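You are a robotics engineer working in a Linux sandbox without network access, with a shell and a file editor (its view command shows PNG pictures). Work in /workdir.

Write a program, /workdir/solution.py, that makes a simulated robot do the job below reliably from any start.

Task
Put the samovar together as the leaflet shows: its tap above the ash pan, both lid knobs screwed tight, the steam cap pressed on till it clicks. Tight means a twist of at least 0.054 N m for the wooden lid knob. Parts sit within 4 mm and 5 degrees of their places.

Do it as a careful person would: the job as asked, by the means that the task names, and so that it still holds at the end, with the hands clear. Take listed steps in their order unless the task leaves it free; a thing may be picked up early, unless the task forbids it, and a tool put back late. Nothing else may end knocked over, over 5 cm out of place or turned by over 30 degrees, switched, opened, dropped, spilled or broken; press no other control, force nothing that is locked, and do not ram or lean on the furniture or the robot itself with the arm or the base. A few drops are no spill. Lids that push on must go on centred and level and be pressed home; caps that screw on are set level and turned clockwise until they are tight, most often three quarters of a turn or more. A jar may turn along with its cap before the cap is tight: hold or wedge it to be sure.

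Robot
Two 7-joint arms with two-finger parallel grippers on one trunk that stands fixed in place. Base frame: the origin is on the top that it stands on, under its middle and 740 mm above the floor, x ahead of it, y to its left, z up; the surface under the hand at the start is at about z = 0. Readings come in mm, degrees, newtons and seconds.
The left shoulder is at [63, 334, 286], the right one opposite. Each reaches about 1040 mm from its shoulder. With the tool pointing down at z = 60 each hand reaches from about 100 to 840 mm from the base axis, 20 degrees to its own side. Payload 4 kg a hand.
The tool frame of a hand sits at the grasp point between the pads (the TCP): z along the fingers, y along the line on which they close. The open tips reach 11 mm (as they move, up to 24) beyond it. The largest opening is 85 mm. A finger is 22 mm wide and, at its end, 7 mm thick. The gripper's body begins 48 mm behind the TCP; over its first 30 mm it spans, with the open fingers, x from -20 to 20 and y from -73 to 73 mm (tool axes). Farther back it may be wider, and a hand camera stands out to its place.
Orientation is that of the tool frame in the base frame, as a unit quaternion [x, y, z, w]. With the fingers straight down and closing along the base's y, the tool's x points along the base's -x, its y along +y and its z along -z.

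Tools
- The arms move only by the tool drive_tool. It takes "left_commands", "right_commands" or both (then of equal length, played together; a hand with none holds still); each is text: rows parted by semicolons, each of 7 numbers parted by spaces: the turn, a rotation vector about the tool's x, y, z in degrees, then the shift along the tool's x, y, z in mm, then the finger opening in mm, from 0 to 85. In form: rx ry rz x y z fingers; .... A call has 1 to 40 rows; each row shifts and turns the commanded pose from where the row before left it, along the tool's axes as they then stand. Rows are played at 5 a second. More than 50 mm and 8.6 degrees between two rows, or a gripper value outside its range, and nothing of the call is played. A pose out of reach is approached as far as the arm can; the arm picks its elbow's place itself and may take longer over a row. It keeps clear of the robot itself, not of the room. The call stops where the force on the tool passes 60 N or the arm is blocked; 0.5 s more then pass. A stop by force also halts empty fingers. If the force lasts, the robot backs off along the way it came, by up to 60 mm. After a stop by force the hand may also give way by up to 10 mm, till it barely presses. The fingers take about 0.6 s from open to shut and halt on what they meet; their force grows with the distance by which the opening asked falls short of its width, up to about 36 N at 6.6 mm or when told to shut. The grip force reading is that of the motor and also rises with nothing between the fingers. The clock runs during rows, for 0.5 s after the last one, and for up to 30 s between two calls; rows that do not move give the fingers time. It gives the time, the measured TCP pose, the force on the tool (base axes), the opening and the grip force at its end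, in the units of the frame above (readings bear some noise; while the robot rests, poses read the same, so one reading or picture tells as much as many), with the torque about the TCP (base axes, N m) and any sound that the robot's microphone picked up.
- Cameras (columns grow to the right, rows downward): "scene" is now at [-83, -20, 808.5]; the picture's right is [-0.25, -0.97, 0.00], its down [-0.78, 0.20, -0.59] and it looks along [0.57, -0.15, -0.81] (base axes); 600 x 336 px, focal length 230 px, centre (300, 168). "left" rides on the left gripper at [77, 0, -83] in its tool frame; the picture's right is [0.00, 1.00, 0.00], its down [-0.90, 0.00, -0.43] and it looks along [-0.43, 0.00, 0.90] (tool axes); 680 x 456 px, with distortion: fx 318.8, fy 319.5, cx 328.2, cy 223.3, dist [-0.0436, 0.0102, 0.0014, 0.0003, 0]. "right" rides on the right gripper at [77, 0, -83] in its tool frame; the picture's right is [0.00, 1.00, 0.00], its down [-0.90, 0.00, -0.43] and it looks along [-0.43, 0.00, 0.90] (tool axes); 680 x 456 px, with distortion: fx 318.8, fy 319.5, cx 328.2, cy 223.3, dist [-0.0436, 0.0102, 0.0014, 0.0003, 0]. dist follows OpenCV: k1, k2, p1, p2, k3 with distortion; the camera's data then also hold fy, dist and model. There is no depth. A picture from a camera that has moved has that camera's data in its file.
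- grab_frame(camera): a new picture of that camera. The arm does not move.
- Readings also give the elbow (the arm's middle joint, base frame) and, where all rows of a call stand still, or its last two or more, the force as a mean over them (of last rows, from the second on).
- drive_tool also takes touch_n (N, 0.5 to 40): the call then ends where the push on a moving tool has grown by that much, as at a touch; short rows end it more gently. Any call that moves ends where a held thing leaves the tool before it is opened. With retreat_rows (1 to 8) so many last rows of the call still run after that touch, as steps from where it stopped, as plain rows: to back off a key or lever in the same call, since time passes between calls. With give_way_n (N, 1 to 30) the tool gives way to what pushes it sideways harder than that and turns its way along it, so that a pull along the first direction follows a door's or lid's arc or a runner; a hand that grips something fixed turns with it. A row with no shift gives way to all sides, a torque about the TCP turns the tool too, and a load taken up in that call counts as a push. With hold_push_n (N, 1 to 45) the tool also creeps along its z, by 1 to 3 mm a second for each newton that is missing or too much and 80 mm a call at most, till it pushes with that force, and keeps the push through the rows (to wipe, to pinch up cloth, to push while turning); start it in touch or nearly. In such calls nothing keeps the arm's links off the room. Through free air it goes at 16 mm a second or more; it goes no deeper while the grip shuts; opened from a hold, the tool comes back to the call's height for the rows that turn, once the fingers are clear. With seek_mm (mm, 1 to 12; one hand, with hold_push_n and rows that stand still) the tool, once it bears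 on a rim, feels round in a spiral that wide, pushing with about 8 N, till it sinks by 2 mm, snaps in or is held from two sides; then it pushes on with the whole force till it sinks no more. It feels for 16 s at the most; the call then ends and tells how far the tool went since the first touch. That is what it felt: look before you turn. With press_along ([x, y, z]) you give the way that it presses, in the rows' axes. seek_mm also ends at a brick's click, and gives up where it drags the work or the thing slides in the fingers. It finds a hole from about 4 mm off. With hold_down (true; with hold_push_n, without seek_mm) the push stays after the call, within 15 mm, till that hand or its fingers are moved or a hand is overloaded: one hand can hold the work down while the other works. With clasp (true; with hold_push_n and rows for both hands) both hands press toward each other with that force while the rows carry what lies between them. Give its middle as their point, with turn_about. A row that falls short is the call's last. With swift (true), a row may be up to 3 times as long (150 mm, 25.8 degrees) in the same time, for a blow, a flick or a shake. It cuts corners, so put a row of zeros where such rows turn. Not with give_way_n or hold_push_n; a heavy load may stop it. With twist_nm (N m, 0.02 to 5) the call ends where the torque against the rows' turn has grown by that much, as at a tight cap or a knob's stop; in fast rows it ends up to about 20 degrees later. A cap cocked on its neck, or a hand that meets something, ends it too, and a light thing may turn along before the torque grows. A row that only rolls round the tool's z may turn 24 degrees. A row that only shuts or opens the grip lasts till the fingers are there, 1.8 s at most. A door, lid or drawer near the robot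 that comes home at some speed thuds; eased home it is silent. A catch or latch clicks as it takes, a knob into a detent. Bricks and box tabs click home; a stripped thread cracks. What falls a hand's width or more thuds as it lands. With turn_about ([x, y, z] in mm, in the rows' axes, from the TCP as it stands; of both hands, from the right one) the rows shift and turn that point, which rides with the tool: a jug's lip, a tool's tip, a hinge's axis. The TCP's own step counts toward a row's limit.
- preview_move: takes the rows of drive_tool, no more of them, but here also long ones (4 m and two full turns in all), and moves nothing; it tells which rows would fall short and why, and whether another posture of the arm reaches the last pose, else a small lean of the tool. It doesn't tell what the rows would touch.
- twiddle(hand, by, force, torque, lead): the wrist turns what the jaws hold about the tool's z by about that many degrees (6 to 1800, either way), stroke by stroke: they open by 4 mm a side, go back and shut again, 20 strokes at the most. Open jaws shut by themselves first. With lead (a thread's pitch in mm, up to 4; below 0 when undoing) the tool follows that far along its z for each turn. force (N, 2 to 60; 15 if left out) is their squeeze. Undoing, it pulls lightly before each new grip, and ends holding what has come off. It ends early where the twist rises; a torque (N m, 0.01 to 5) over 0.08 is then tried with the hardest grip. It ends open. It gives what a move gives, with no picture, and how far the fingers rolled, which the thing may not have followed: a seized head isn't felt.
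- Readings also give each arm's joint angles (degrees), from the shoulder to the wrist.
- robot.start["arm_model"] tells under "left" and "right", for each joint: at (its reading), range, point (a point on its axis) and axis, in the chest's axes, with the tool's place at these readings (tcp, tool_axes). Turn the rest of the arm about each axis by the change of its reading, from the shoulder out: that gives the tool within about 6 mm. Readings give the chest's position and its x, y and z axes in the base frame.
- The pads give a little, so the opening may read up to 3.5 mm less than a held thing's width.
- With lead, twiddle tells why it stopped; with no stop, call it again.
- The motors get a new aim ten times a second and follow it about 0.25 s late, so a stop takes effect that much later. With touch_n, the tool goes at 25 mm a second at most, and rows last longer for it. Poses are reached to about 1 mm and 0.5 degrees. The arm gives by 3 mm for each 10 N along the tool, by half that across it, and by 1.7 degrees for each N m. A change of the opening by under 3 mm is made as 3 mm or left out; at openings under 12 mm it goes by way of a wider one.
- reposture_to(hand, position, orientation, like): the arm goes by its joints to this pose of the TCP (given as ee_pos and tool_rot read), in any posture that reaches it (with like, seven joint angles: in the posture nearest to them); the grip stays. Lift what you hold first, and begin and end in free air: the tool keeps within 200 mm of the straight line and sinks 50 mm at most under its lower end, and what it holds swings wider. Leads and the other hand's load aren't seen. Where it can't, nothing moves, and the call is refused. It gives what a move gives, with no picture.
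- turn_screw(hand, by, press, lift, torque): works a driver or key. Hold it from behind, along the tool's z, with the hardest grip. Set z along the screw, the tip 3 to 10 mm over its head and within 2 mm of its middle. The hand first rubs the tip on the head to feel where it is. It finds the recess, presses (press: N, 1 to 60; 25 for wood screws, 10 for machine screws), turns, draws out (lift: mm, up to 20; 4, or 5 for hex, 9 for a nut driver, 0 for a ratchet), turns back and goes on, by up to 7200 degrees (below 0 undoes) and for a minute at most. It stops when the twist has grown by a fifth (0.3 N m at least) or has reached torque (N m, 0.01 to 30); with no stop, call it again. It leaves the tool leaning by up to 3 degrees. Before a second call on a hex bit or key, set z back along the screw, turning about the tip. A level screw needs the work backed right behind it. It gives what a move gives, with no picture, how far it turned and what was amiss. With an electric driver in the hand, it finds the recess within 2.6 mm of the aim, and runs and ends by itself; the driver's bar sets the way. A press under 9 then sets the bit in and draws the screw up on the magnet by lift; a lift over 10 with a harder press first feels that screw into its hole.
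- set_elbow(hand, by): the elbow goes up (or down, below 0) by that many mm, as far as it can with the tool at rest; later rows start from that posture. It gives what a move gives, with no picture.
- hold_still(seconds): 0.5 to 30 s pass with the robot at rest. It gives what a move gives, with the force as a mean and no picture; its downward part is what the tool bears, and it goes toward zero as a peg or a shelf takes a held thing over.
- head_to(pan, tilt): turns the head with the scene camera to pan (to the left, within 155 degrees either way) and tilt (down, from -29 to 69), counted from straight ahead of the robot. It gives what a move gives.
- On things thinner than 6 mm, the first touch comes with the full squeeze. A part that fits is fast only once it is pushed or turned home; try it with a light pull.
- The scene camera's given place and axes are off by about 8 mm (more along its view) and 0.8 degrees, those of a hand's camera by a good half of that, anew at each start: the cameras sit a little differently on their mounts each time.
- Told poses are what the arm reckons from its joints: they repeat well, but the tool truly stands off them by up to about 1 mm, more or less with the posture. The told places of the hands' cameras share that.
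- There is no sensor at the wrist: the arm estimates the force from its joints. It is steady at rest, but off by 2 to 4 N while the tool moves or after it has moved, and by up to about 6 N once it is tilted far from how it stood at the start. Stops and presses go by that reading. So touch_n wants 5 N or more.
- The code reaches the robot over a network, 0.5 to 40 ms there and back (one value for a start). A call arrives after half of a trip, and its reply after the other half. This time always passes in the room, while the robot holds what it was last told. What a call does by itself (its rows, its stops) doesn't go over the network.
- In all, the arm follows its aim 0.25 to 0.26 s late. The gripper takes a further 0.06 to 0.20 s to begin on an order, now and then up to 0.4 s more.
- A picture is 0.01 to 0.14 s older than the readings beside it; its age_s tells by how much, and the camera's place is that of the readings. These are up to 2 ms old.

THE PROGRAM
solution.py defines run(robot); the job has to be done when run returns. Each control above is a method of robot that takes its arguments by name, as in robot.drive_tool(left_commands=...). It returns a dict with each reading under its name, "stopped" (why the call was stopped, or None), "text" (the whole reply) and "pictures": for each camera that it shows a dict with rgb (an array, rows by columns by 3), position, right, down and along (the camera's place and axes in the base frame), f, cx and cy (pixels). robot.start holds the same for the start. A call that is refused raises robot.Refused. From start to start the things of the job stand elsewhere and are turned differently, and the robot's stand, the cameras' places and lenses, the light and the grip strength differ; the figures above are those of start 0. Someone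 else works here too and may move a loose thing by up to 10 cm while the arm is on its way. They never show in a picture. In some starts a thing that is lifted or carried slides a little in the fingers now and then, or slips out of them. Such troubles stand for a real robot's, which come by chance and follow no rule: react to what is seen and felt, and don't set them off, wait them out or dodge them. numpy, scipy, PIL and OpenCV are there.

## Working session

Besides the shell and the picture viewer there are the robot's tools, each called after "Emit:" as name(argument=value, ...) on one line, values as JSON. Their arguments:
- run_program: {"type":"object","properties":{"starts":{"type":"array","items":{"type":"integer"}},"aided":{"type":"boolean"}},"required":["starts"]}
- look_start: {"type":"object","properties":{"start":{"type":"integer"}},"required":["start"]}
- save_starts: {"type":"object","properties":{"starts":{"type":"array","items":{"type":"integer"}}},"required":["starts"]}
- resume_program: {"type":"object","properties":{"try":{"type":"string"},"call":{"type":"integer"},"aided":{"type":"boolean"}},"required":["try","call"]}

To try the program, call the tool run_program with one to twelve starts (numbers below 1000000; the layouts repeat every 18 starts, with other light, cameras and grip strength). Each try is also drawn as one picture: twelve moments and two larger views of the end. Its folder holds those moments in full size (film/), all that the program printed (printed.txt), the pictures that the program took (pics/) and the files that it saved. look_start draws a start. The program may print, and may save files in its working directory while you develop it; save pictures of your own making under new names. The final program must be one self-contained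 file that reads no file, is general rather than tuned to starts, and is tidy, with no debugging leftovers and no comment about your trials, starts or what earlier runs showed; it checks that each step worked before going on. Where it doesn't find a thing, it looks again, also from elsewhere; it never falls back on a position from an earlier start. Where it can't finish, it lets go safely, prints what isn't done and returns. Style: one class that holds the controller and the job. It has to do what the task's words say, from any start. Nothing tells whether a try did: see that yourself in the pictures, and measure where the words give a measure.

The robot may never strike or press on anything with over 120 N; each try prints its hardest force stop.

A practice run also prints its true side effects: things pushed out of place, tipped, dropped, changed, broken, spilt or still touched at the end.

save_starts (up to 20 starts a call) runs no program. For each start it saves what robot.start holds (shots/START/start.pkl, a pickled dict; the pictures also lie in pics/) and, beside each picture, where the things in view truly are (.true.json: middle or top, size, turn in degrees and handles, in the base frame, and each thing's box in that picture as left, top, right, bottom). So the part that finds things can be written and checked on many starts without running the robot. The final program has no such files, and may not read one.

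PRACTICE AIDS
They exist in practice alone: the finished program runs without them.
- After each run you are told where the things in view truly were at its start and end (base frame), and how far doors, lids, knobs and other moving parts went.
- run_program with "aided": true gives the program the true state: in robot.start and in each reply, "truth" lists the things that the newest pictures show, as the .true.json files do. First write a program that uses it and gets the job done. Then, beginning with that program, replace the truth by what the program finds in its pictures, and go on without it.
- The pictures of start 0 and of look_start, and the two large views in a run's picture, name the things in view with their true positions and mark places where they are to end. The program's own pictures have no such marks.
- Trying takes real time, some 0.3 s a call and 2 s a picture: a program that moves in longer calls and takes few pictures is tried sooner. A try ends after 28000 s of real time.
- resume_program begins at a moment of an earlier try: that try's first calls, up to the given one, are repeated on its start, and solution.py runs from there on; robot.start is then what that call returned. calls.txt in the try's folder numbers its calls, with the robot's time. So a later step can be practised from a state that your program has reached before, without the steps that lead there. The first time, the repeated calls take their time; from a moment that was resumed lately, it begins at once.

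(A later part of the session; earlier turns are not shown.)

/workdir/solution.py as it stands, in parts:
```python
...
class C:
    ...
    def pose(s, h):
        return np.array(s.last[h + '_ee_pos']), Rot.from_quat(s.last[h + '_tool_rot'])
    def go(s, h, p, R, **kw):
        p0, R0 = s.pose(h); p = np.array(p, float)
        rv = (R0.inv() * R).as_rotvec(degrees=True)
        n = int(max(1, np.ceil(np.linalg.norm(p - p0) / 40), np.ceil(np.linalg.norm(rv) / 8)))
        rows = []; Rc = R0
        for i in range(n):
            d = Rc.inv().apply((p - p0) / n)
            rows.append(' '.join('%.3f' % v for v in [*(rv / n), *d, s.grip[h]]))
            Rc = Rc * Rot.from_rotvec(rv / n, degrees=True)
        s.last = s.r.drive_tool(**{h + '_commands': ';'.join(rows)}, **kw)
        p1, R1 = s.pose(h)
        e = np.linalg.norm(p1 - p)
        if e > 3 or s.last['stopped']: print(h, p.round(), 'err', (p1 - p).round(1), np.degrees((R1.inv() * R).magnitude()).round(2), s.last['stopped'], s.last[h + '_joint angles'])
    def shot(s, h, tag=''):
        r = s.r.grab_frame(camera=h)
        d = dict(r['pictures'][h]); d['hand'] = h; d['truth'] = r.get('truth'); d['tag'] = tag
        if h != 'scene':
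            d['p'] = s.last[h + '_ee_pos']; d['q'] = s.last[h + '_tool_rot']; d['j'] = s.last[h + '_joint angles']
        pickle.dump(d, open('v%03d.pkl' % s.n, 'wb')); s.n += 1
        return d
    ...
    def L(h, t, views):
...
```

```bash
cd /workdir; cat runs/006_start0/printed.txt | cut -c1-170 | head -75
```

```text
0 right (506, -165, 50) 0 18 250 [35.5, 53.3, 50.3, 58.5, -36.7, 101.0, -174.4]
1 right (506, -165, 50) 0 0 200 [53.3, 43.1, 58.3, 91.6, -38.7, 67.9, -166.8]
2 right (506, -165, 50) 0 -35 200 [87.4, 33.6, 71.3, 136.6, -100.2, 15.8, -113.0]
right [ 459. -136.  230.] err [-6.1  5.1 26.5] 3.33 stopped in row 5 (right hand): the arm was blocked (forearm on something outside); the commanded pose is now the measu
right [ 459. -136.  133.] err [-14.8  11.8 127.4] 5.29 stopped in row 3 (right hand): the arm was blocked (forearm on something outside); the commanded pose is now the me
3 right (506, -165, 50) -32 -45 190 [78.1, 102.5, 160.2, 116.7, -77.4, 113.3, -174.5]
4 right (506, -165, 50) 58 -35 200 [48.5, 57.7, 91.2, 127.6, -87.4, 96.3, -44.6]
5 right (506, -165, 50) 58 18 190 [58.9, 67.4, 80.2, 69.2, -49.0, 96.6, -112.7]
6 right (506, -165, 50) 120 -20 190 [39.8, 48.5, 60.1, 89.8, -54.5, 85.5, -28.5]
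7 right (506, -165, 50) 148 -35 190 [18.7, 58.2, 35.0, 59.8, -42.6, 103.8, -18.2]
8 right (506, -165, 50) 148 18 190 [71.2, 33.7, 49.8, 111.3, -15.1, 37.4, -49.3]
9 right (610, -351, 20) 148 -20 170 [7.0, 60.5, 36.5, 55.3, -35.2, 92.6, -7.9]
10 right (610, -351, 20) 90 18 160 [41.2, 60.1, 58.6, 80.5, -34.1, 62.9, -74.3]
11 right (610, -351, 20) 90 -20 160 [10.3, 53.2, 44.7, 80.0, -54.9, 76.6, -43.8]
12 right (610, -351, 20) 0 18 160 [3.5, 67.7, 19.8, 36.8, -16.1, 95.1, -171.4]
right [ 659. -351.  230.] err [ -2.2  -0.3 -12. ] 0.0 None [0.2, 64.8, 16.0, 16.5, -13.0, 117.1, -174.9]
right [ 658. -456.  230.] err [-2.6 58.7 -6.6] 0.64 None [-5.4, 65.1, 2.7, 14.6, -0.4, 117.6, -173.4]
13 right (609, -456, 20) 0 18 150 [-9.5, 70.6, 4.2, 30.7, -0.4, 96.2, -168.6]
right [ 659. -457.  230.] err [ -2.5   0.2 -33.3] 0.25 None [-9.9, 68.6, 5.3, 11.6, -1.2, 117.2, -167.9]
14 right (609, -456, 20) 90 -30 160 [-39.4, 59.1, -26.3, 63.4, -5.3, 72.7, -65.3]
15 right (609, -456, 20) 90 0 160 [-18.5, 46.9, -15.5, 79.1, 13.6, 55.8, -90.0]
16 right (449, -428, 90) 90 18 260 [-5.3, 16.9, -15.7, 102.0, 24.3, 67.1, -110.3]
17 right (449, -428, 90) 170 -15 240 [-31.5, 35.4, -31.5, 78.6, 15.7, 85.8, -10.8]
right [ 529. -442.  230.] err [-10.2   1.3   0.2] 4.68 None [-19.2, 55.6, -19.7, 44.6, 13.2, 117.0, -4.9]
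right [ 529. -442.  199.] err [-7.   1.2 20.6] 3.25 None [-11.7, 56.3, 3.0, 43.0, 0.1, 117.5, 4.1]
18 right (449, -428, 90) 170 -40 230 [-11.7, 56.3, 3.0, 43.0, 0.1, 117.5, 4.1]
19 right (449, -428, 90) 0 18 260 [14.7, 40.7, 49.0, 72.5, -20.4, 94.8, -148.1]
20 right (449, -428, 90) 0 18 210 [14.7, 43.6, 47.9, 77.8, -22.2, 87.8, -147.1]
21 right (449, -428, 90) 0 -30 260 [25.1, -15.3, 46.6, 139.3, 0.4, 23.4, -157.3]
right [ 449. -370.  245.] err [-12.1  -7.6  -0.5] 13.21 None [-140.8, -87.3, -36.1, 109.5, -66.2, 117.5, -175.3]
22 right (449, -428, 90) -90 -20 260 [-140.8, -87.3, -36.1, 109.5, -66.2, 117.5, -175.3]
right [ 449. -478.  247.] err [-9.9 56.4 -3.4] 23.96 None [-151.4, -74.9, -51.1, 103.4, -65.0, 117.5, -175.5]
23 right (449, -428, 90) -90 18 260 [-151.4, -74.9, -51.1, 103.4, -65.0, 117.5, -175.5]
right [ 535. -569.  230.] err [-15.9  25.3   2.1] 14.29 None [-175.4, -64.9, -86.7, 61.1, -56.2, 112.7, -130.0]
right [ 535. -569.  172.] err [-14.1  24.9  55.3] 13.37 None [-175.4, -66.7, -84.0, 61.2, -58.6, 113.8, -128.1]
24 right (485, -569, 35) 0 18 240 [-175.4, -66.7, -84.0, 61.2, -58.6, 113.8, -128.1]
right [ 485. -599.  230.] err [28.6 45.6  0.2] 85.08 None [-175.3, -65.2, -82.1, 68.3, -62.1, 111.3, -100.1]
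right [ 485. -599.  140.] err [27.6 43.2 85.3] 79.63 None [-175.5, -63.0, -86.3, 70.0, -60.2, 108.0, -95.1]
25 right (485, -569, 35) 90 -25 200 [-175.5, -63.0, -86.3, 70.0, -60.2, 108.0, -95.1]
right [ 498. -580.  230.] err [15.3 24.6  0.7] 126.01 None [-175.3, -60.9, -88.8, 69.8, -58.0, 106.3, -95.4]
right [ 498. -580.  116.] err [ 15.5  25.6 112.9] 124.45 None [-175.4, -60.8, -89.2, 69.8, -57.9, 106.2, -93.9]
26 right (485, -569, 35) 140 -30 170 [-175.4, -60.8, -89.2, 69.8, -57.9, 106.2, -93.9]
right [ 388. -628.  210.] err [124.5  72.6  19.1] 78.85 None [-175.4, -59.5, -91.2, 70.6, -56.6, 104.6, -92.6]
27 right (388, -564, 100) 90 -35 220 [-175.4, -59.5, -91.2, 70.6, -56.6, 104.6, -92.6]
28 right (388, -564, 100) 90 18 230 [-139.7, -44.8, -81.7, 112.1, -38.7, 62.9, -20.8]
29 right (388, -564, 100) 0 18 230 [-173.0, -62.9, -86.2, 75.0, -46.2, 105.7, -105.0]
30 left (520, 110, 20) 0 18 380 [18.2, 53.0, -6.6, 27.5, -2.0, 116.3, 156.5]
31 left (520, 110, 20) 90 18 380 [14.1, 22.7, 7.5, 82.7, -21.7, 73.7, 89.0]
32 left (445, 39, 20) 0 18 180 [23.8, 52.5, -9.8, 67.1, -1.6, 76.4, 149.5]
33 left (445, 39, 20) 90 18 180 [21.4, 32.0, 1.2, 111.0, -31.4, 35.0, 95.1]
34 left (445, 39, 20) 90 -20 180 [55.0, 46.1, 15.6, 79.1, 3.6, 69.8, 46.1]
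35 left (445, 39, 20) 179 -25 190 [41.5, 54.5, 28.6, 65.3, -30.1, 90.4, -10.7]
36 left (575, 13, 30) 90 18 160 [21.2, 45.4, 5.1, 84.3, -28.6, 48.1, 90.9]
left [575. -11. 230.] err [-0.2 10.9 -0.8] 7.78 None [44.7, 67.1, 22.2, 13.0, 2.5, 116.9, 58.0]
left [575. -11. 110.] err [ 0.6 -0.5  5.6] 0.36 None [45.8, 81.6, 23.4, 3.7, 4.2, 117.8, 53.6]
37 left (575, 13, 30) 90 -35 170 [45.8, 81.6, 23.4, 3.7, 4.2, 117.8, 53.6]
left [576. -12. 230.] err [   0.     0.2 -115.4] 0.0 None [45.7, 81.6, 23.4, 3.8, 4.2, 117.7, 53.6]
left [585.  13. 230.] err [-1.4  0.2 -4.8] 0.82 None [36.2, 36.4, 1.1, 72.1, 9.5, 60.1, 141.1]
38 left (575, 13, 30) 0 -15 160 [36.6, 43.8, 2.4, 82.3, 10.2, 41.7, 138.0]
left [624.  13. 230.] err [-7.9  0.1  0.1] 6.87 None [26.9, 68.7, -3.9, 3.9, -2.1, 117.1, 150.5]
39 left (575, 13, 30) 0 18 160 [25.6, 82.8, -43.9, 1.2, 35.7, 112.1, 151.4]
left [622.  14. 230.] err [-1.000e-01 -1.000e-01 -1.437e+02] 0.0 None [25.5, 82.8, -43.9, 1.4, 35.6, 112.0, 151.3]
left [699.  15. 230.] err [ -75.2    0.2 -140. ] 0.57 None [25.5, 82.6, -43.8, 1.1, 35.6, 112.2, 151.5]
left [699.  15.  67.] err [-74.5  -0.2  21.8] 0.79 None [25.5, 82.6, -43.8, 1.1, 35.6, 112.0, 151.5]
40 left (650, 15, 20) 0 18 150 [25.5, 82.6, -43.8, 1.1, 35.6, 112.0, 151.5]
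left [624.  15. 230.] err [-1.000e-01  1.400e+00 -1.248e+02] 0.25 None [25.0, 80.9, -43.8, 2.6, 35.3, 112.3, 150.9]
41 left (650, 15, 20) 0 -15 150 [14.8, 58.6, -36.6, 64.9, 47.4, 57.4, 122.8]
left [650.   7. 230.] err [4.2 3.6 0.6] 30.95 None [40.1, 72.3, -16.8, 2.0, 46.3, 111.9, 90.2]
left [650.   7.  87.] err [  2.9   3.6 130.9] 28.24 None [40.2, 73.3, -16.6, 2.4, 46.2, 111.8, 87.0]
42 left (650, 15, 20) 90 -35 150 [40.2, 73.3, -16.6, 2.4, 46.2, 111.8, 87.0]
left [641.  15. 230.] err [11.2 -3.6 -0.7] 117.07 None [40.4, 72.8, -16.2, 1.5, 46.3, 112.6, 87.7]
left [641.  15.  87.] err [ 10.3  -3.1 139.5] 116.01 None [40.4, 73.1, -16.2, 1.1, 46.2, 113.0, 86.6]
43 left (650, 15, 20) 179 -20 150 [40.4, 73.1, -16.2, 1.1, 46.2, 113.0, 86.6]
left [642.  97. 230.] err [  8.3 -83.5  -0.2] 115.49 None [40.3, 72.9, -16.1, 1.1, 46.2, 113.3, 86.4]
left [642.  97.  84.] err [  7.1 -79.5 140.4] 111.68 None [39.8, 73.0, -17.4, 1.8, 46.7, 113.5, 82.4]
```

View /workdir/runs/006_start0/film.png

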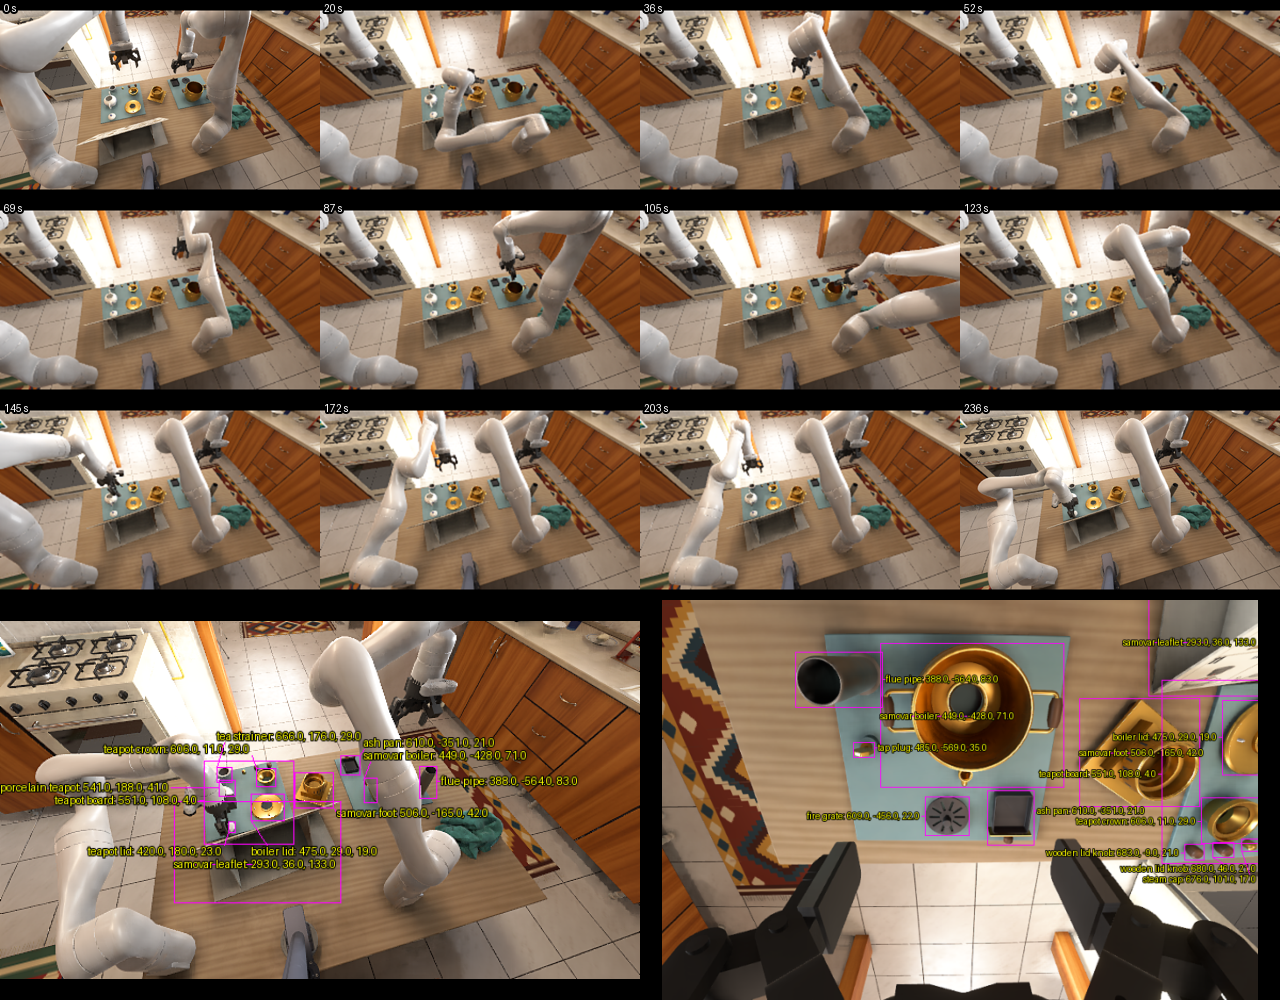

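```bash
cd /workdir; cat > mont.py <<'EOF'
import cv2,numpy as np,pickle,sys
run=sys.argv[1]; ids=[int(a) for a in sys.argv[3:]]
ims=[]
for i in ids:
    v=pickle.load(open(f'runs/{run}/v{i:03d}.pkl','rb'))
    im=np.ascontiguousarray(v['rgb'][::-1,::-1,::-1][110:,140:560])
    cv2.putText(im,str(i),(5,20),0,0.7,(0,0,255),2); ims.append(im)
while len(ims)%3: ims.append(np.zeros_like(ims[0]))
cv2.imwrite(sys.argv[2],np.vstack([np.hstack(ims[i:i+3]) for i in range(0,len(ims),3)]))
EOF
python3 mont.py 006_start0 pics/a.png 0 1 2 4 5 6 7 8 9;python3 mont.py 006_start0 pics/b.png 10 11 12 13 14 16 17 18 20
```

```text
(no output)
```

View /workdir/pics/a.png

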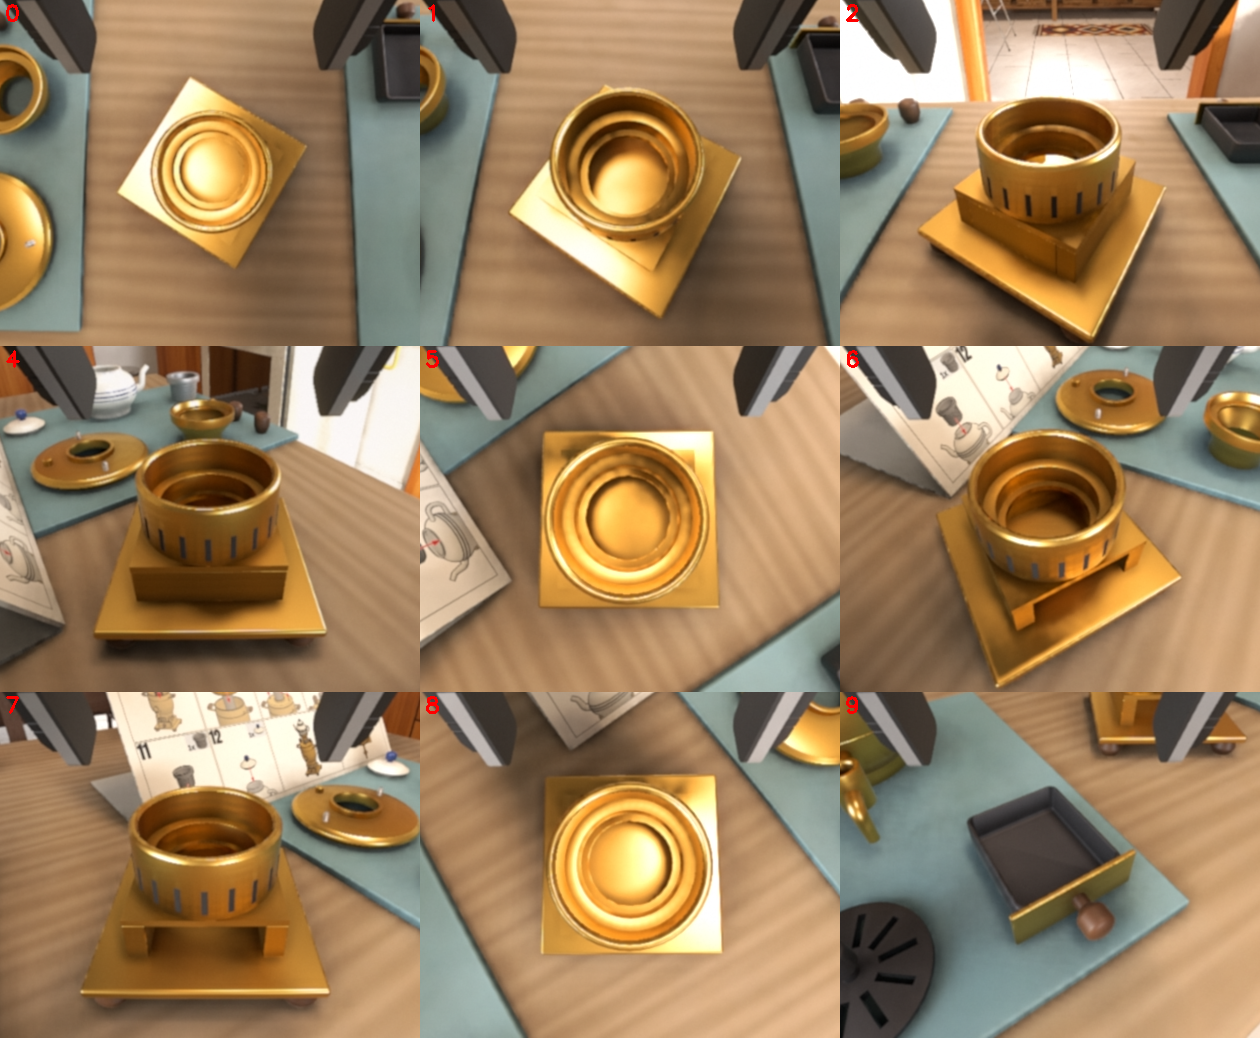

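View /workdir/pics/b.png

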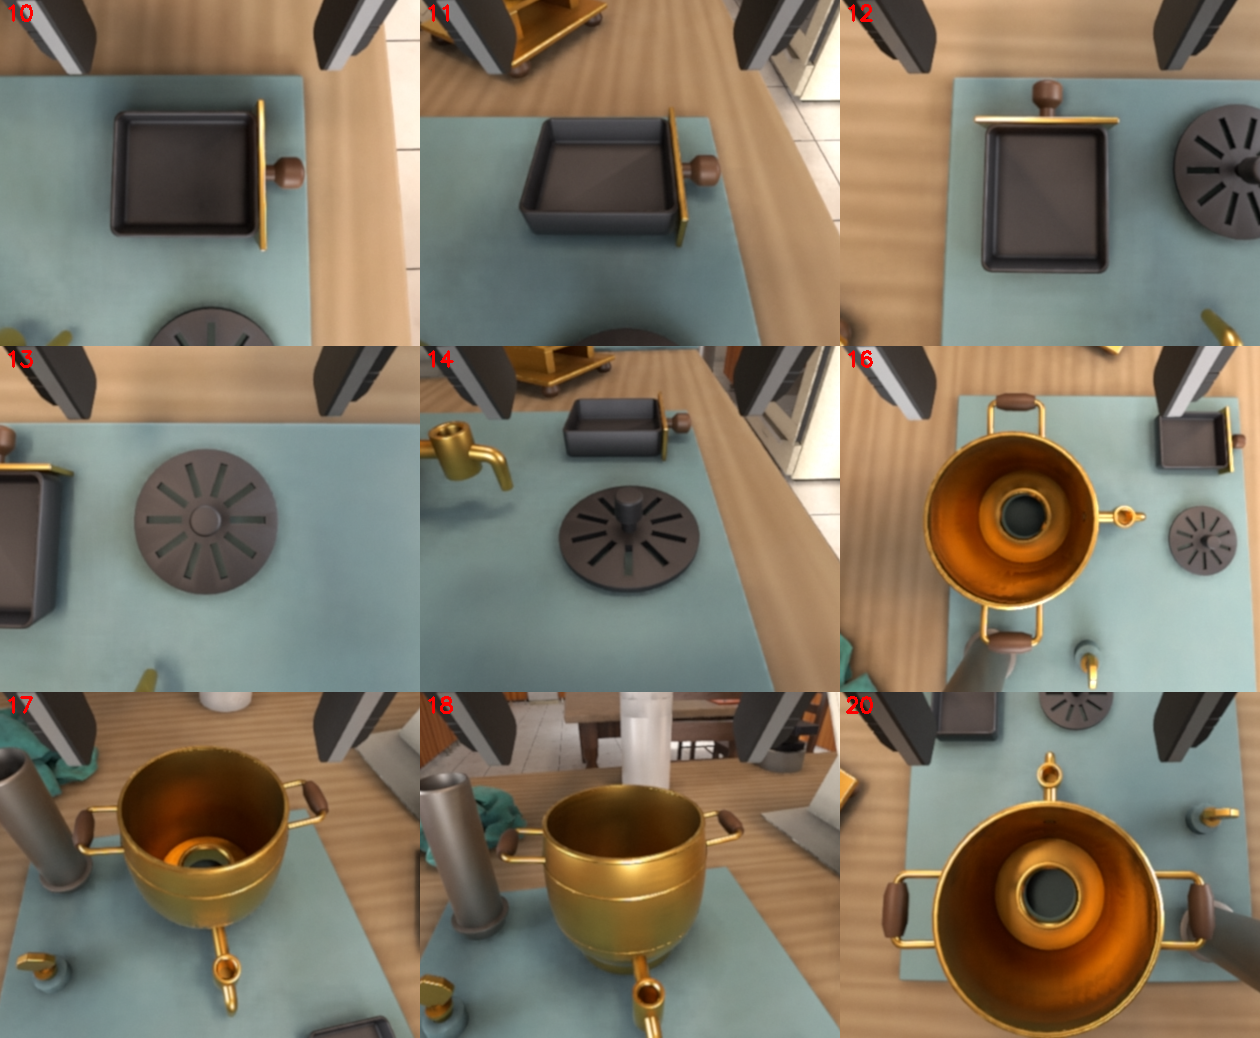

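```bash
cd /workdir; cat > kin0.py <<'EOF'
import numpy as np,pickle,glob
from scipy.spatial.transform import Rotation as Rot
np.set_printoptions(precision=3,suppress=True,linewidth=160)
for s in (0,5):
  st=pickle.load(open(f'shots/{s}/start.pkl','rb'))
  for h in ('left','right'):
    m=st['arm_model'][h]
    P=np.array(m['point']+[m['tcp']]);A=np.array(m['axis']);T=np.array(m['tool_axes']).T
    for i in range(6,-1,-1):
        R=Rot.from_rotvec(-A[i]/np.linalg.norm(A[i])*m['at'][i],degrees=True).as_matrix()
        P[i+1:]=(P[i+1:]-P[i])@R.T+P[i];A[i+1:]=A[i+1:]@R.T;T=R@T
    print(h);print(np.hstack([P,np.vstack([A,[0,0,0]])]));print(T)
EOF
python3 kin0.py | head -50; grep -h "blocked" runs/006_start0/printed.txt | head -2
```

```text
left
[[  60.     330.    -128.3      0.       0.      -1.   ]
 [  59.995  335.341    0.       0.       1.       0.   ]
 [  59.94   341.778  210.428    0.      -0.       1.   ]
 [  59.993  335.408  420.807    0.       1.      -0.   ]
 [  60.014  329.019  629.195    0.      -0.       1.   ]
 [  60.041  328.856  735.164    0.       1.      -0.   ]
 [  60.02   328.649  902.664    0.      -0.       1.   ]
 [  60.051  328.589 1044.665    0.       0.       0.   ]]
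[[-1.  0.  0.]
 [-0. -1. -0.]
 [ 0. -0.  1.]]
right
[[  60.    -330.    -128.3      0.       0.       1.   ]
 [  59.995 -335.423    0.       0.       1.       0.   ]
 [  59.979 -341.796  210.455   -0.       0.      -1.   ]
 [  60.011 -335.34   420.798   -0.       1.      -0.   ]
 [  59.979 -329.026  629.207   -0.       0.      -1.   ]
 [  60.051 -328.792  735.132   -0.       1.      -0.   ]
 [  60.059 -328.659  902.532    0.       0.      -1.   ]
 [  60.081 -328.688 1044.632    0.       0.       0.   ]]
[[-1.  0. -0.]
 [-0. -1. -0.]
 [-0. -0.  1.]]
left
[[  60.     330.    -128.3      0.       0.      -1.   ]
 [  59.962  335.408    0.       0.       1.       0.   ]
 [  60.049  341.774  210.389   -0.       0.       1.   ]
 [  59.992  335.425  420.746   -0.       1.      -0.   ]
 [  59.963  329.1    629.201    0.      -0.       1.   ]
 [  59.964  328.895  735.112   -0.       1.       0.   ]
 [  59.956  328.665  902.612    0.      -0.       1.   ]
 [  59.977  328.626 1044.612    0.       0.       0.   ]]
[[-1.  0.  0.]
 [-0. -1. -0.]
 [ 0. -0.  1.]]
right
[[  60.    -330.    -128.3      0.       0.       1.   ]
 [  59.955 -335.323   -0.       0.       1.       0.   ]
 [  59.959 -341.759  210.436    0.      -0.      -1.   ]
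 [  59.946 -335.35   420.789    0.       1.       0.   ]
 [  59.901 -328.966  629.251    0.       0.      -1.   ]
 [  59.983 -328.825  735.149    0.       1.       0.   ]
 [  59.985 -328.679  902.549   -0.       0.      -1.   ]
 [  59.991 -328.717 1044.65     0.       0.       0.   ]]
[[-1. -0.  0.]
 [ 0. -1. -0.]
 [ 0. -0.  1.]]
right [ 459. -136.  230.] err [-6.1  5.1 26.5] 3.33 stopped in row 5 (right hand): the arm was blocked (forearm on something outside); the commanded pose is now the measured one [81.4, 100.5, 152.9, 115.5, -75.7, 106.3, -175.1]
right [ 459. -136.  133.] err [-14.8  11.8 127.4] 5.29 stopped in row 3 (right hand): the arm was blocked (forearm on something outside); the commanded pose is now the measured one [78.1, 102.5, 160.2, 116.7, -77.4, 113.3, -174.5]
```

```bash
cd /workdir; cat > base_dev.py <<'EOF'
import numpy as np, json, pickle
from scipy.spatial.transform import Rotation as Rot
CAM = np.array([77., 0, -83])
L1, L2, L3 = 420.8, 314.4, 309.5
SIGN = {'left': np.array([-1, 1, 1, 1, 1, 1, 1]), 'right': np.array([1, 1, -1, 1, -1, 1, -1])}
SH = {'left': np.array([60, 330, 285.8]), 'right': np.array([60, -330, 285.8])}
LO = np.array([-175, -126, -175, 2, -175, -117, -175]); HI = np.array([175, 126, 175, 145, 175, 117, 175])
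def down(yaw=0, tilt=0):
    return Rot.from_euler('z', yaw, degrees=True) * Rot.from_euler('y', 180 + tilt, degrees=True)
def wrap(a): return (a + 180) % 360 - 180
def ik(h, p, R, sw=np.arange(-70, 71, 5)):
    S = SH[h]; W = p - L3 * R.apply([0, 0, 1]); d = np.linalg.norm(W - S)
    if d > L1 + L2 - 4 or d < 200: return None, -99
    u = (W - S) / d; a = (L1**2 - L2**2 + d * d) / (2 * d); b = np.sqrt(L1**2 - a * a)
    n = np.array([0, 0, 1.]) - u * u[2]; n /= np.linalg.norm(n); m = np.cross(u, n)
    f = np.radians(sw)[:, None]
    E = S + a * u + b * (np.cos(f) * n + np.sin(f) * m)
    e1 = (E - S) / L1; e2 = (W - E) / L2
    t1 = np.arctan2(e1[:, 1], e1[:, 0]); t2 = np.arccos(e1[:, 2])
    back = e1[:, :2] @ u[:2] < 0
    t1 = t1 + np.pi * back; t2 = np.where(back, -t2, t2)
    R2 = Rot.from_euler('ZY', np.c_[t1, t2]); v = R2.inv().apply(e2)
    t3 = np.arctan2(v[:, 1], v[:, 0]); t4 = np.arccos(v[:, 2])
    M = ((R2 * Rot.from_euler('ZY', np.c_[t3, t4])).inv() * R * Rot.from_euler('z', np.pi)).as_euler('ZYZ')
    q = wrap(np.degrees(np.c_[t1, t2, t3, t4, M]) * SIGN[h])
    marg = np.minimum(q - LO, HI - q).min(1)
    sc = np.minimum(marg, 15) - np.abs(sw) / 10
    i = np.argmax(sc)
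    return q[i], marg[i]

class C:
    def __init__(s, robot):
        s.r = robot; s.last = robot.start; s.grip = {'left': 85, 'right': 85}; s.n = 0
    def pose(s, h):
        return np.array(s.last[h + '_ee_pos']), Rot.from_quat(s.last[h + '_tool_rot'])
    def go(s, h, p, R, step=40, **kw):
        p0, R0 = s.pose(h); p = np.array(p, float)
        rv = (R0.inv() * R).as_rotvec(degrees=True)
        n = int(max(1, np.ceil(np.linalg.norm(p - p0) / step), np.ceil(np.linalg.norm(rv) / 8)))
        rows = []; Rc = R0
        for i in range(n):
            d = Rc.inv().apply((p - p0) / n)
            rows.append(' '.join('%.3f' % v for v in [*(rv / n), *d, s.grip[h]]))
            Rc = Rc * Rot.from_rotvec(rv / n, degrees=True)
        s.last = s.r.drive_tool(**{h + '_commands': ';'.join(rows)}, **kw)
        p1, R1 = s.pose(h)
        e = np.linalg.norm(p1 - p)
        if e > 3 or s.last['stopped']: print(h, p.round(), 'err', (p1 - p).round(1), np.degrees((R1.inv() * R).magnitude()).round(2), s.last['stopped'], s.last[h + '_joint angles'])
    def jaw(s, h, w):
        s.grip[h] = w
        s.last = s.r.drive_tool(**{h + '_commands': '0 0 0 0 0 0 %.1f' % w})
    def repo(s, h, p, R):
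        q, m = ik(h, np.array(p, float), R)
        t = s.last['time_s']
        s.last = s.r.reposture_to(hand=h, position=[float(v) for v in p], orientation=[float(v) for v in R.as_quat()], like=[float(v) for v in q])
        dq = np.array(s.last[h + '_joint angles']) - q
        if s.n < 4 or abs(dq).max() > 8 or s.last['stopped']: print('repo', h, round(s.last['time_s'] - t, 1), dq.round(), (s.pose(h)[0] - p).round(1), s.last['stopped'])
    def shot(s, h, tag=''):
        r = s.r.grab_frame(camera=h)
        d = dict(r['pictures'][h]); d['hand'] = h; d['truth'] = r.get('truth'); d['tag'] = tag
        if h != 'scene':
            d['p'] = s.last[h + '_ee_pos']; d['q'] = s.last[h + '_tool_rot']; d['j'] = s.last[h + '_joint angles']; d['w'] = s.last[h + '_width']
        pickle.dump(d, open('v%03d.pkl' % s.n, 'wb')); s.n += 1
        return d
    def views(s, h, t, views, zz=240):
        for yaw, tilt, dist in views:
            R = down(yaw, tilt); a = np.radians(17.5)
            p = np.array(t) - dist * R.apply([-np.sin(a), 0, np.cos(a)]) - R.apply(CAM)
            if ik(h, p, R)[1] < 3: print('skip', t, yaw, tilt); continue
            p0, R0 = s.pose(h)
            if p0[2] < zz - 40:
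                for z in (zz - 40, zz - 80, p0[2] + 10):
                    if ik(h, np.r_[p0[:2], z], R0)[1] > 2: s.go(h, np.r_[p0[:2], z], R0); break
            for z in (zz, zz - 40, zz - 80, p[2]):
                if ik(h, np.r_[p[:2], max(z, p[2])], R)[1] > 2: break
            try: s.repo(h, np.r_[p[:2], max(z, p[2])], R)
            except s.r.Refused as e: print('refused', t, yaw, tilt, e); continue
            if z > p[2]: s.go(h, p, R)
            s.shot(h, str((t, yaw, tilt, dist)))
            print(s.n - 1, t, yaw, tilt, dist, end=' | ')
EOF
cat base_dev.py > solution.py; cat >> solution.py <<'EOF'
def run(robot):
    c = C(robot); L = c.views
    c.repo('left', [450, 300, 300], down(180))
    c.repo('right', [500, -335, 300], down(180))
    L('right', (506, -165, 40), [(148, -50, 170), (190, -35, 190), (240, -20, 190), (58, -55, 170)])
    L('right', (610, -351, 20), [(180, -20, 160), (130, -45, 170), (270, -15, 170)])
    L('right', (609, -456, 20), [(110, -55, 150), (180, 0, 150)])
    L('right', (449, -428, 90), [(180, 10, 230), (270, 0, 230), (90, 0, 230), (135, -35, 240), (225, -35, 240), (270, -50, 260)], 280)
    L('right', (540, -428, 50), [(100, -55, 160), (180, 0, 170), (260, -45, 190)], 280)
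    L('right', (485, -569, 40), [(180, 0, 170), (90, -45, 160), (140, -45, 160), (180, -30, 160)], 280)
    L('right', (388, -564, 100), [(90, -50, 200), (90, 10, 200), (180, -10, 220), (130, -30, 220)], 280)
    c.repo('right', [450, -450, 330], down(180))
    for w in (85, 70, 55, 40, 25, 12, 0):
        c.jaw('right', w); c.shot('right', 'jaw')
    c.jaw('right', 85)
    print()
    L('left', (520, 110, 20), [(180, 0, 330), (90, 10, 330), (240, 0, 330)])
    L('left', (445, 39, 20), [(180, 18, 170), (90, 0, 170), (180, -25, 170), (270, -45, 170), (240, -20, 170)])
    L('left', (575, 13, 30), [(180, 18, 150), (270, -40, 160), (90, 0, 150), (220, -15, 150)])
    L('left', (650, 15, 20), [(180, 10, 140), (270, -30, 150), (300, -55, 140), (90, 10, 140)])
    L('left', (651, 97, 17), [(180, 5, 140), (330, -50, 150), (250, -25, 150)])
    L('left', (646, 172, 29), [(180, 18, 150), (270, -45, 150), (240, -15, 150)])
    L('left', (521, 193, 41), [(270, -55, 180), (270, -15, 180), (180, 18, 180), (180, -25, 190), (90, 0, 180)])
    L('left', (400, 194, 23), [(180, 18, 150), (270, -55, 140), (240, -20, 150)])
EOF
```

```text
(no output)
```

Emit:
run_program(starts=[0], aided=true)

```text
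start 0: the program ran to its end; ended at 365 s after 217 calls; force stops 0; side effects: none; picture: runs/007_start0/film.png
truly, at the start (base frame, mm): samovar foot middle [506.0, -165.0, 42.0], turned 58.0 degrees; fire grate middle [609.0, -456.0, 22.0], turned 89.0 degrees; samovar boiler middle [449.0, -428.0, 71.0], turned 89.0 degrees; flue pipe middle [388.0, -564.0, 83.0], turned 89.0 degrees; boiler lid middle [445.0, 39.0, 19.0], turned 90.0 degrees; teapot crown middle [575.0, 13.0, 29.0], turned 90.0 degrees; porcelain teapot middle [521.0, 193.0, 41.0], turned 180.0 degrees; tea strainer middle [646.0, 172.0, 29.0], turned 90.0 degrees; teapot lid middle [400.0, 194.0, 23.0], turned 90.0 degrees; ash pan middle [610.0, -351.0, 21.0], turned 89.0 degrees; tap plug middle [485.0, -569.0, 35.0], turned 89.0 degrees; wooden lid knob middle [650.0, -13.0, 21.0], turned 90.0 degrees; wooden lid knob middle [650.0, 42.0, 21.0], turned 90.0 degrees; steam cap middle [651.0, 97.0, 17.0], turned 90.0 degrees; boiler board middle [501.0, -454.0, 11.0], turned 89.0 degrees; samovar leaflet middle [206.0, 71.0, 133.0], turned 93.0 degrees
truly, at the end (base frame, mm): samovar foot middle [506.0, -165.0, 42.0], turned 58.0 degrees; fire grate middle [609.0, -456.0, 22.0], turned 89.0 degrees; samovar boiler middle [449.0, -428.0, 71.0], turned 89.0 degrees; flue pipe middle [388.0, -564.0, 83.0], turned 89.0 degrees; boiler lid middle [445.0, 39.0, 19.0], turned 90.0 degrees; teapot crown middle [575.0, 13.0, 29.0], turned 90.0 degrees; porcelain teapot middle [521.0, 193.0, 41.0], turned 180.0 degrees; tea strainer middle [646.0, 172.0, 29.0], turned 90.0 degrees; teapot lid middle [400.0, 194.0, 23.0], turned 90.0 degrees; ash pan middle [610.0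, -351.0, 21.0], turned 89.0 degrees; tap plug middle [485.0, -569.0, 35.0], turned 89.0 degrees; teapot board middle [526.0, 113.0, 4.0], turned 90.0 degrees; samovar leaflet middle [206.0, 71.0, 133.0], turned 93.0 degrees; boiler board middle [501.0, -454.0, 11.0], turned 89.0 degrees
repo left 8.0 [ 1. -0.  1.  0. -1. -0.  1.] [-0.1  0.3  0.6] None
repo right 9.0 [-0.  0.  0. -0. -0.  0.  0.] [ 0.  -0.1  0.1] None
repo right 3.0 [ 0.  1. -0. -1.  1.  0.  0.] [-0.1  0.   0.1] None
0 (506, -165, 40) 148 -50 170 | repo right 2.6 [-0. -0. -1.  0.  1. -0. -0.] [ 0.1  0.2 -0.1] None
1 (506, -165, 40) 190 -35 190 | repo right 2.7 [-1.  0. -1. -0.  1.  0. -0.] [ 0.2 -0.   0.7] None
2 (506, -165, 40) 240 -20 190 | repo right 5.3 [ 1. -0.  1. -0.  0.  0. -0.] [-0.3 -0.3 -0.1] None
3 (506, -165, 40) 58 -55 170 | 4 (610, -351, 20) 180 -20 160 | skip (610, -351, 20) 130 -45
5 (610, -351, 20) 270 -15 170 | skip (609, -456, 20) 110 -55
6 (609, -456, 20) 180 0 150 | 7 (449, -428, 90) 180 10 230 | 8 (449, -428, 90) 270 0 230 | 9 (449, -428, 90) 90 0 230 | 10 (449, -428, 90) 135 -35 240 | 11 (449, -428, 90) 225 -35 240 | 12 (449, -428, 90) 270 -50 260 | 13 (540, -428, 50) 100 -55 160 | 14 (540, -428, 50) 180 0 170 | 15 (540, -428, 50) 260 -45 190 | 16 (485, -569, 40) 180 0 170 | 17 (485, -569, 40) 90 -45 160 | skip (485, -569, 40) 140 -45
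18 (485, -569, 40) 180 -30 160 | 19 (388, -564, 100) 90 -50 200 | 20 (388, -564, 100) 90 10 200 | 21 (388, -564, 100) 180 -10 220 | 22 (388, -564, 100) 130 -30 220 | 
30 (520, 110, 20) 180 0 330 | 31 (520, 110, 20) 90 10 330 | 32 (520, 110, 20) 240 0 330 | 33 (445, 39, 20) 180 18 170 | 34 (445, 39, 20) 90 0 170 | 35 (445, 39, 20) 180 -25 170 | 36 (445, 39, 20) 270 -45 170 | 37 (445, 39, 20) 240 -20 170 | 38 (575, 13, 30) 180 18 150 | 39 (575, 13, 30) 270 -40 160 | 40 (575, 13, 30) 90 0 150 | 41 (575, 13, 30) 220 -15 150 | 42 (650, 15, 20) 180 10 140 | 43 (650, 15, 20) 270 -30 150 | 44 (650, 15, 20) 300 -55 140 | 45 (650, 15, 20) 90 10 140 | 46 (651, 97, 17) 180 5 140 | left [629. 110.  80.] err [-0.5  0.2  3.4] 0.94 None [29.5, 45.2, 19.5, 120.3, -147.7, 39.5, -27.5]
47 (651, 97, 17) 330 -50 150 | 48 (651, 97, 17) 250 -25 150 | 49 (646, 172, 29) 180 18 150 | 50 (646, 172, 29) 270 -45 150 | 51 (646, 172, 29) 240 -15 150 | 52 (521, 193, 41) 270 -55 180 | 53 (521, 193, 41) 270 -15 180 | 54 (521, 193, 41) 180 18 180 | 55 (521, 193, 41) 180 -25 190 | 56 (521, 193, 41) 90 0 180 | skip (400, 194, 23) 180 18
57 (400, 194, 23) 270 -55 140 | 58 (400, 194, 23) 240 -20 150 |
```

```bash
cd /workdir; python3 mont.py 007_start0 pics/a.png 0 3 12 13 15 17 19 20 22;python3 mont.py 007_start0 pics/b.png 33 36 37 39 41 44 47 50 51 52 53 57
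```

```text
(no output)
```

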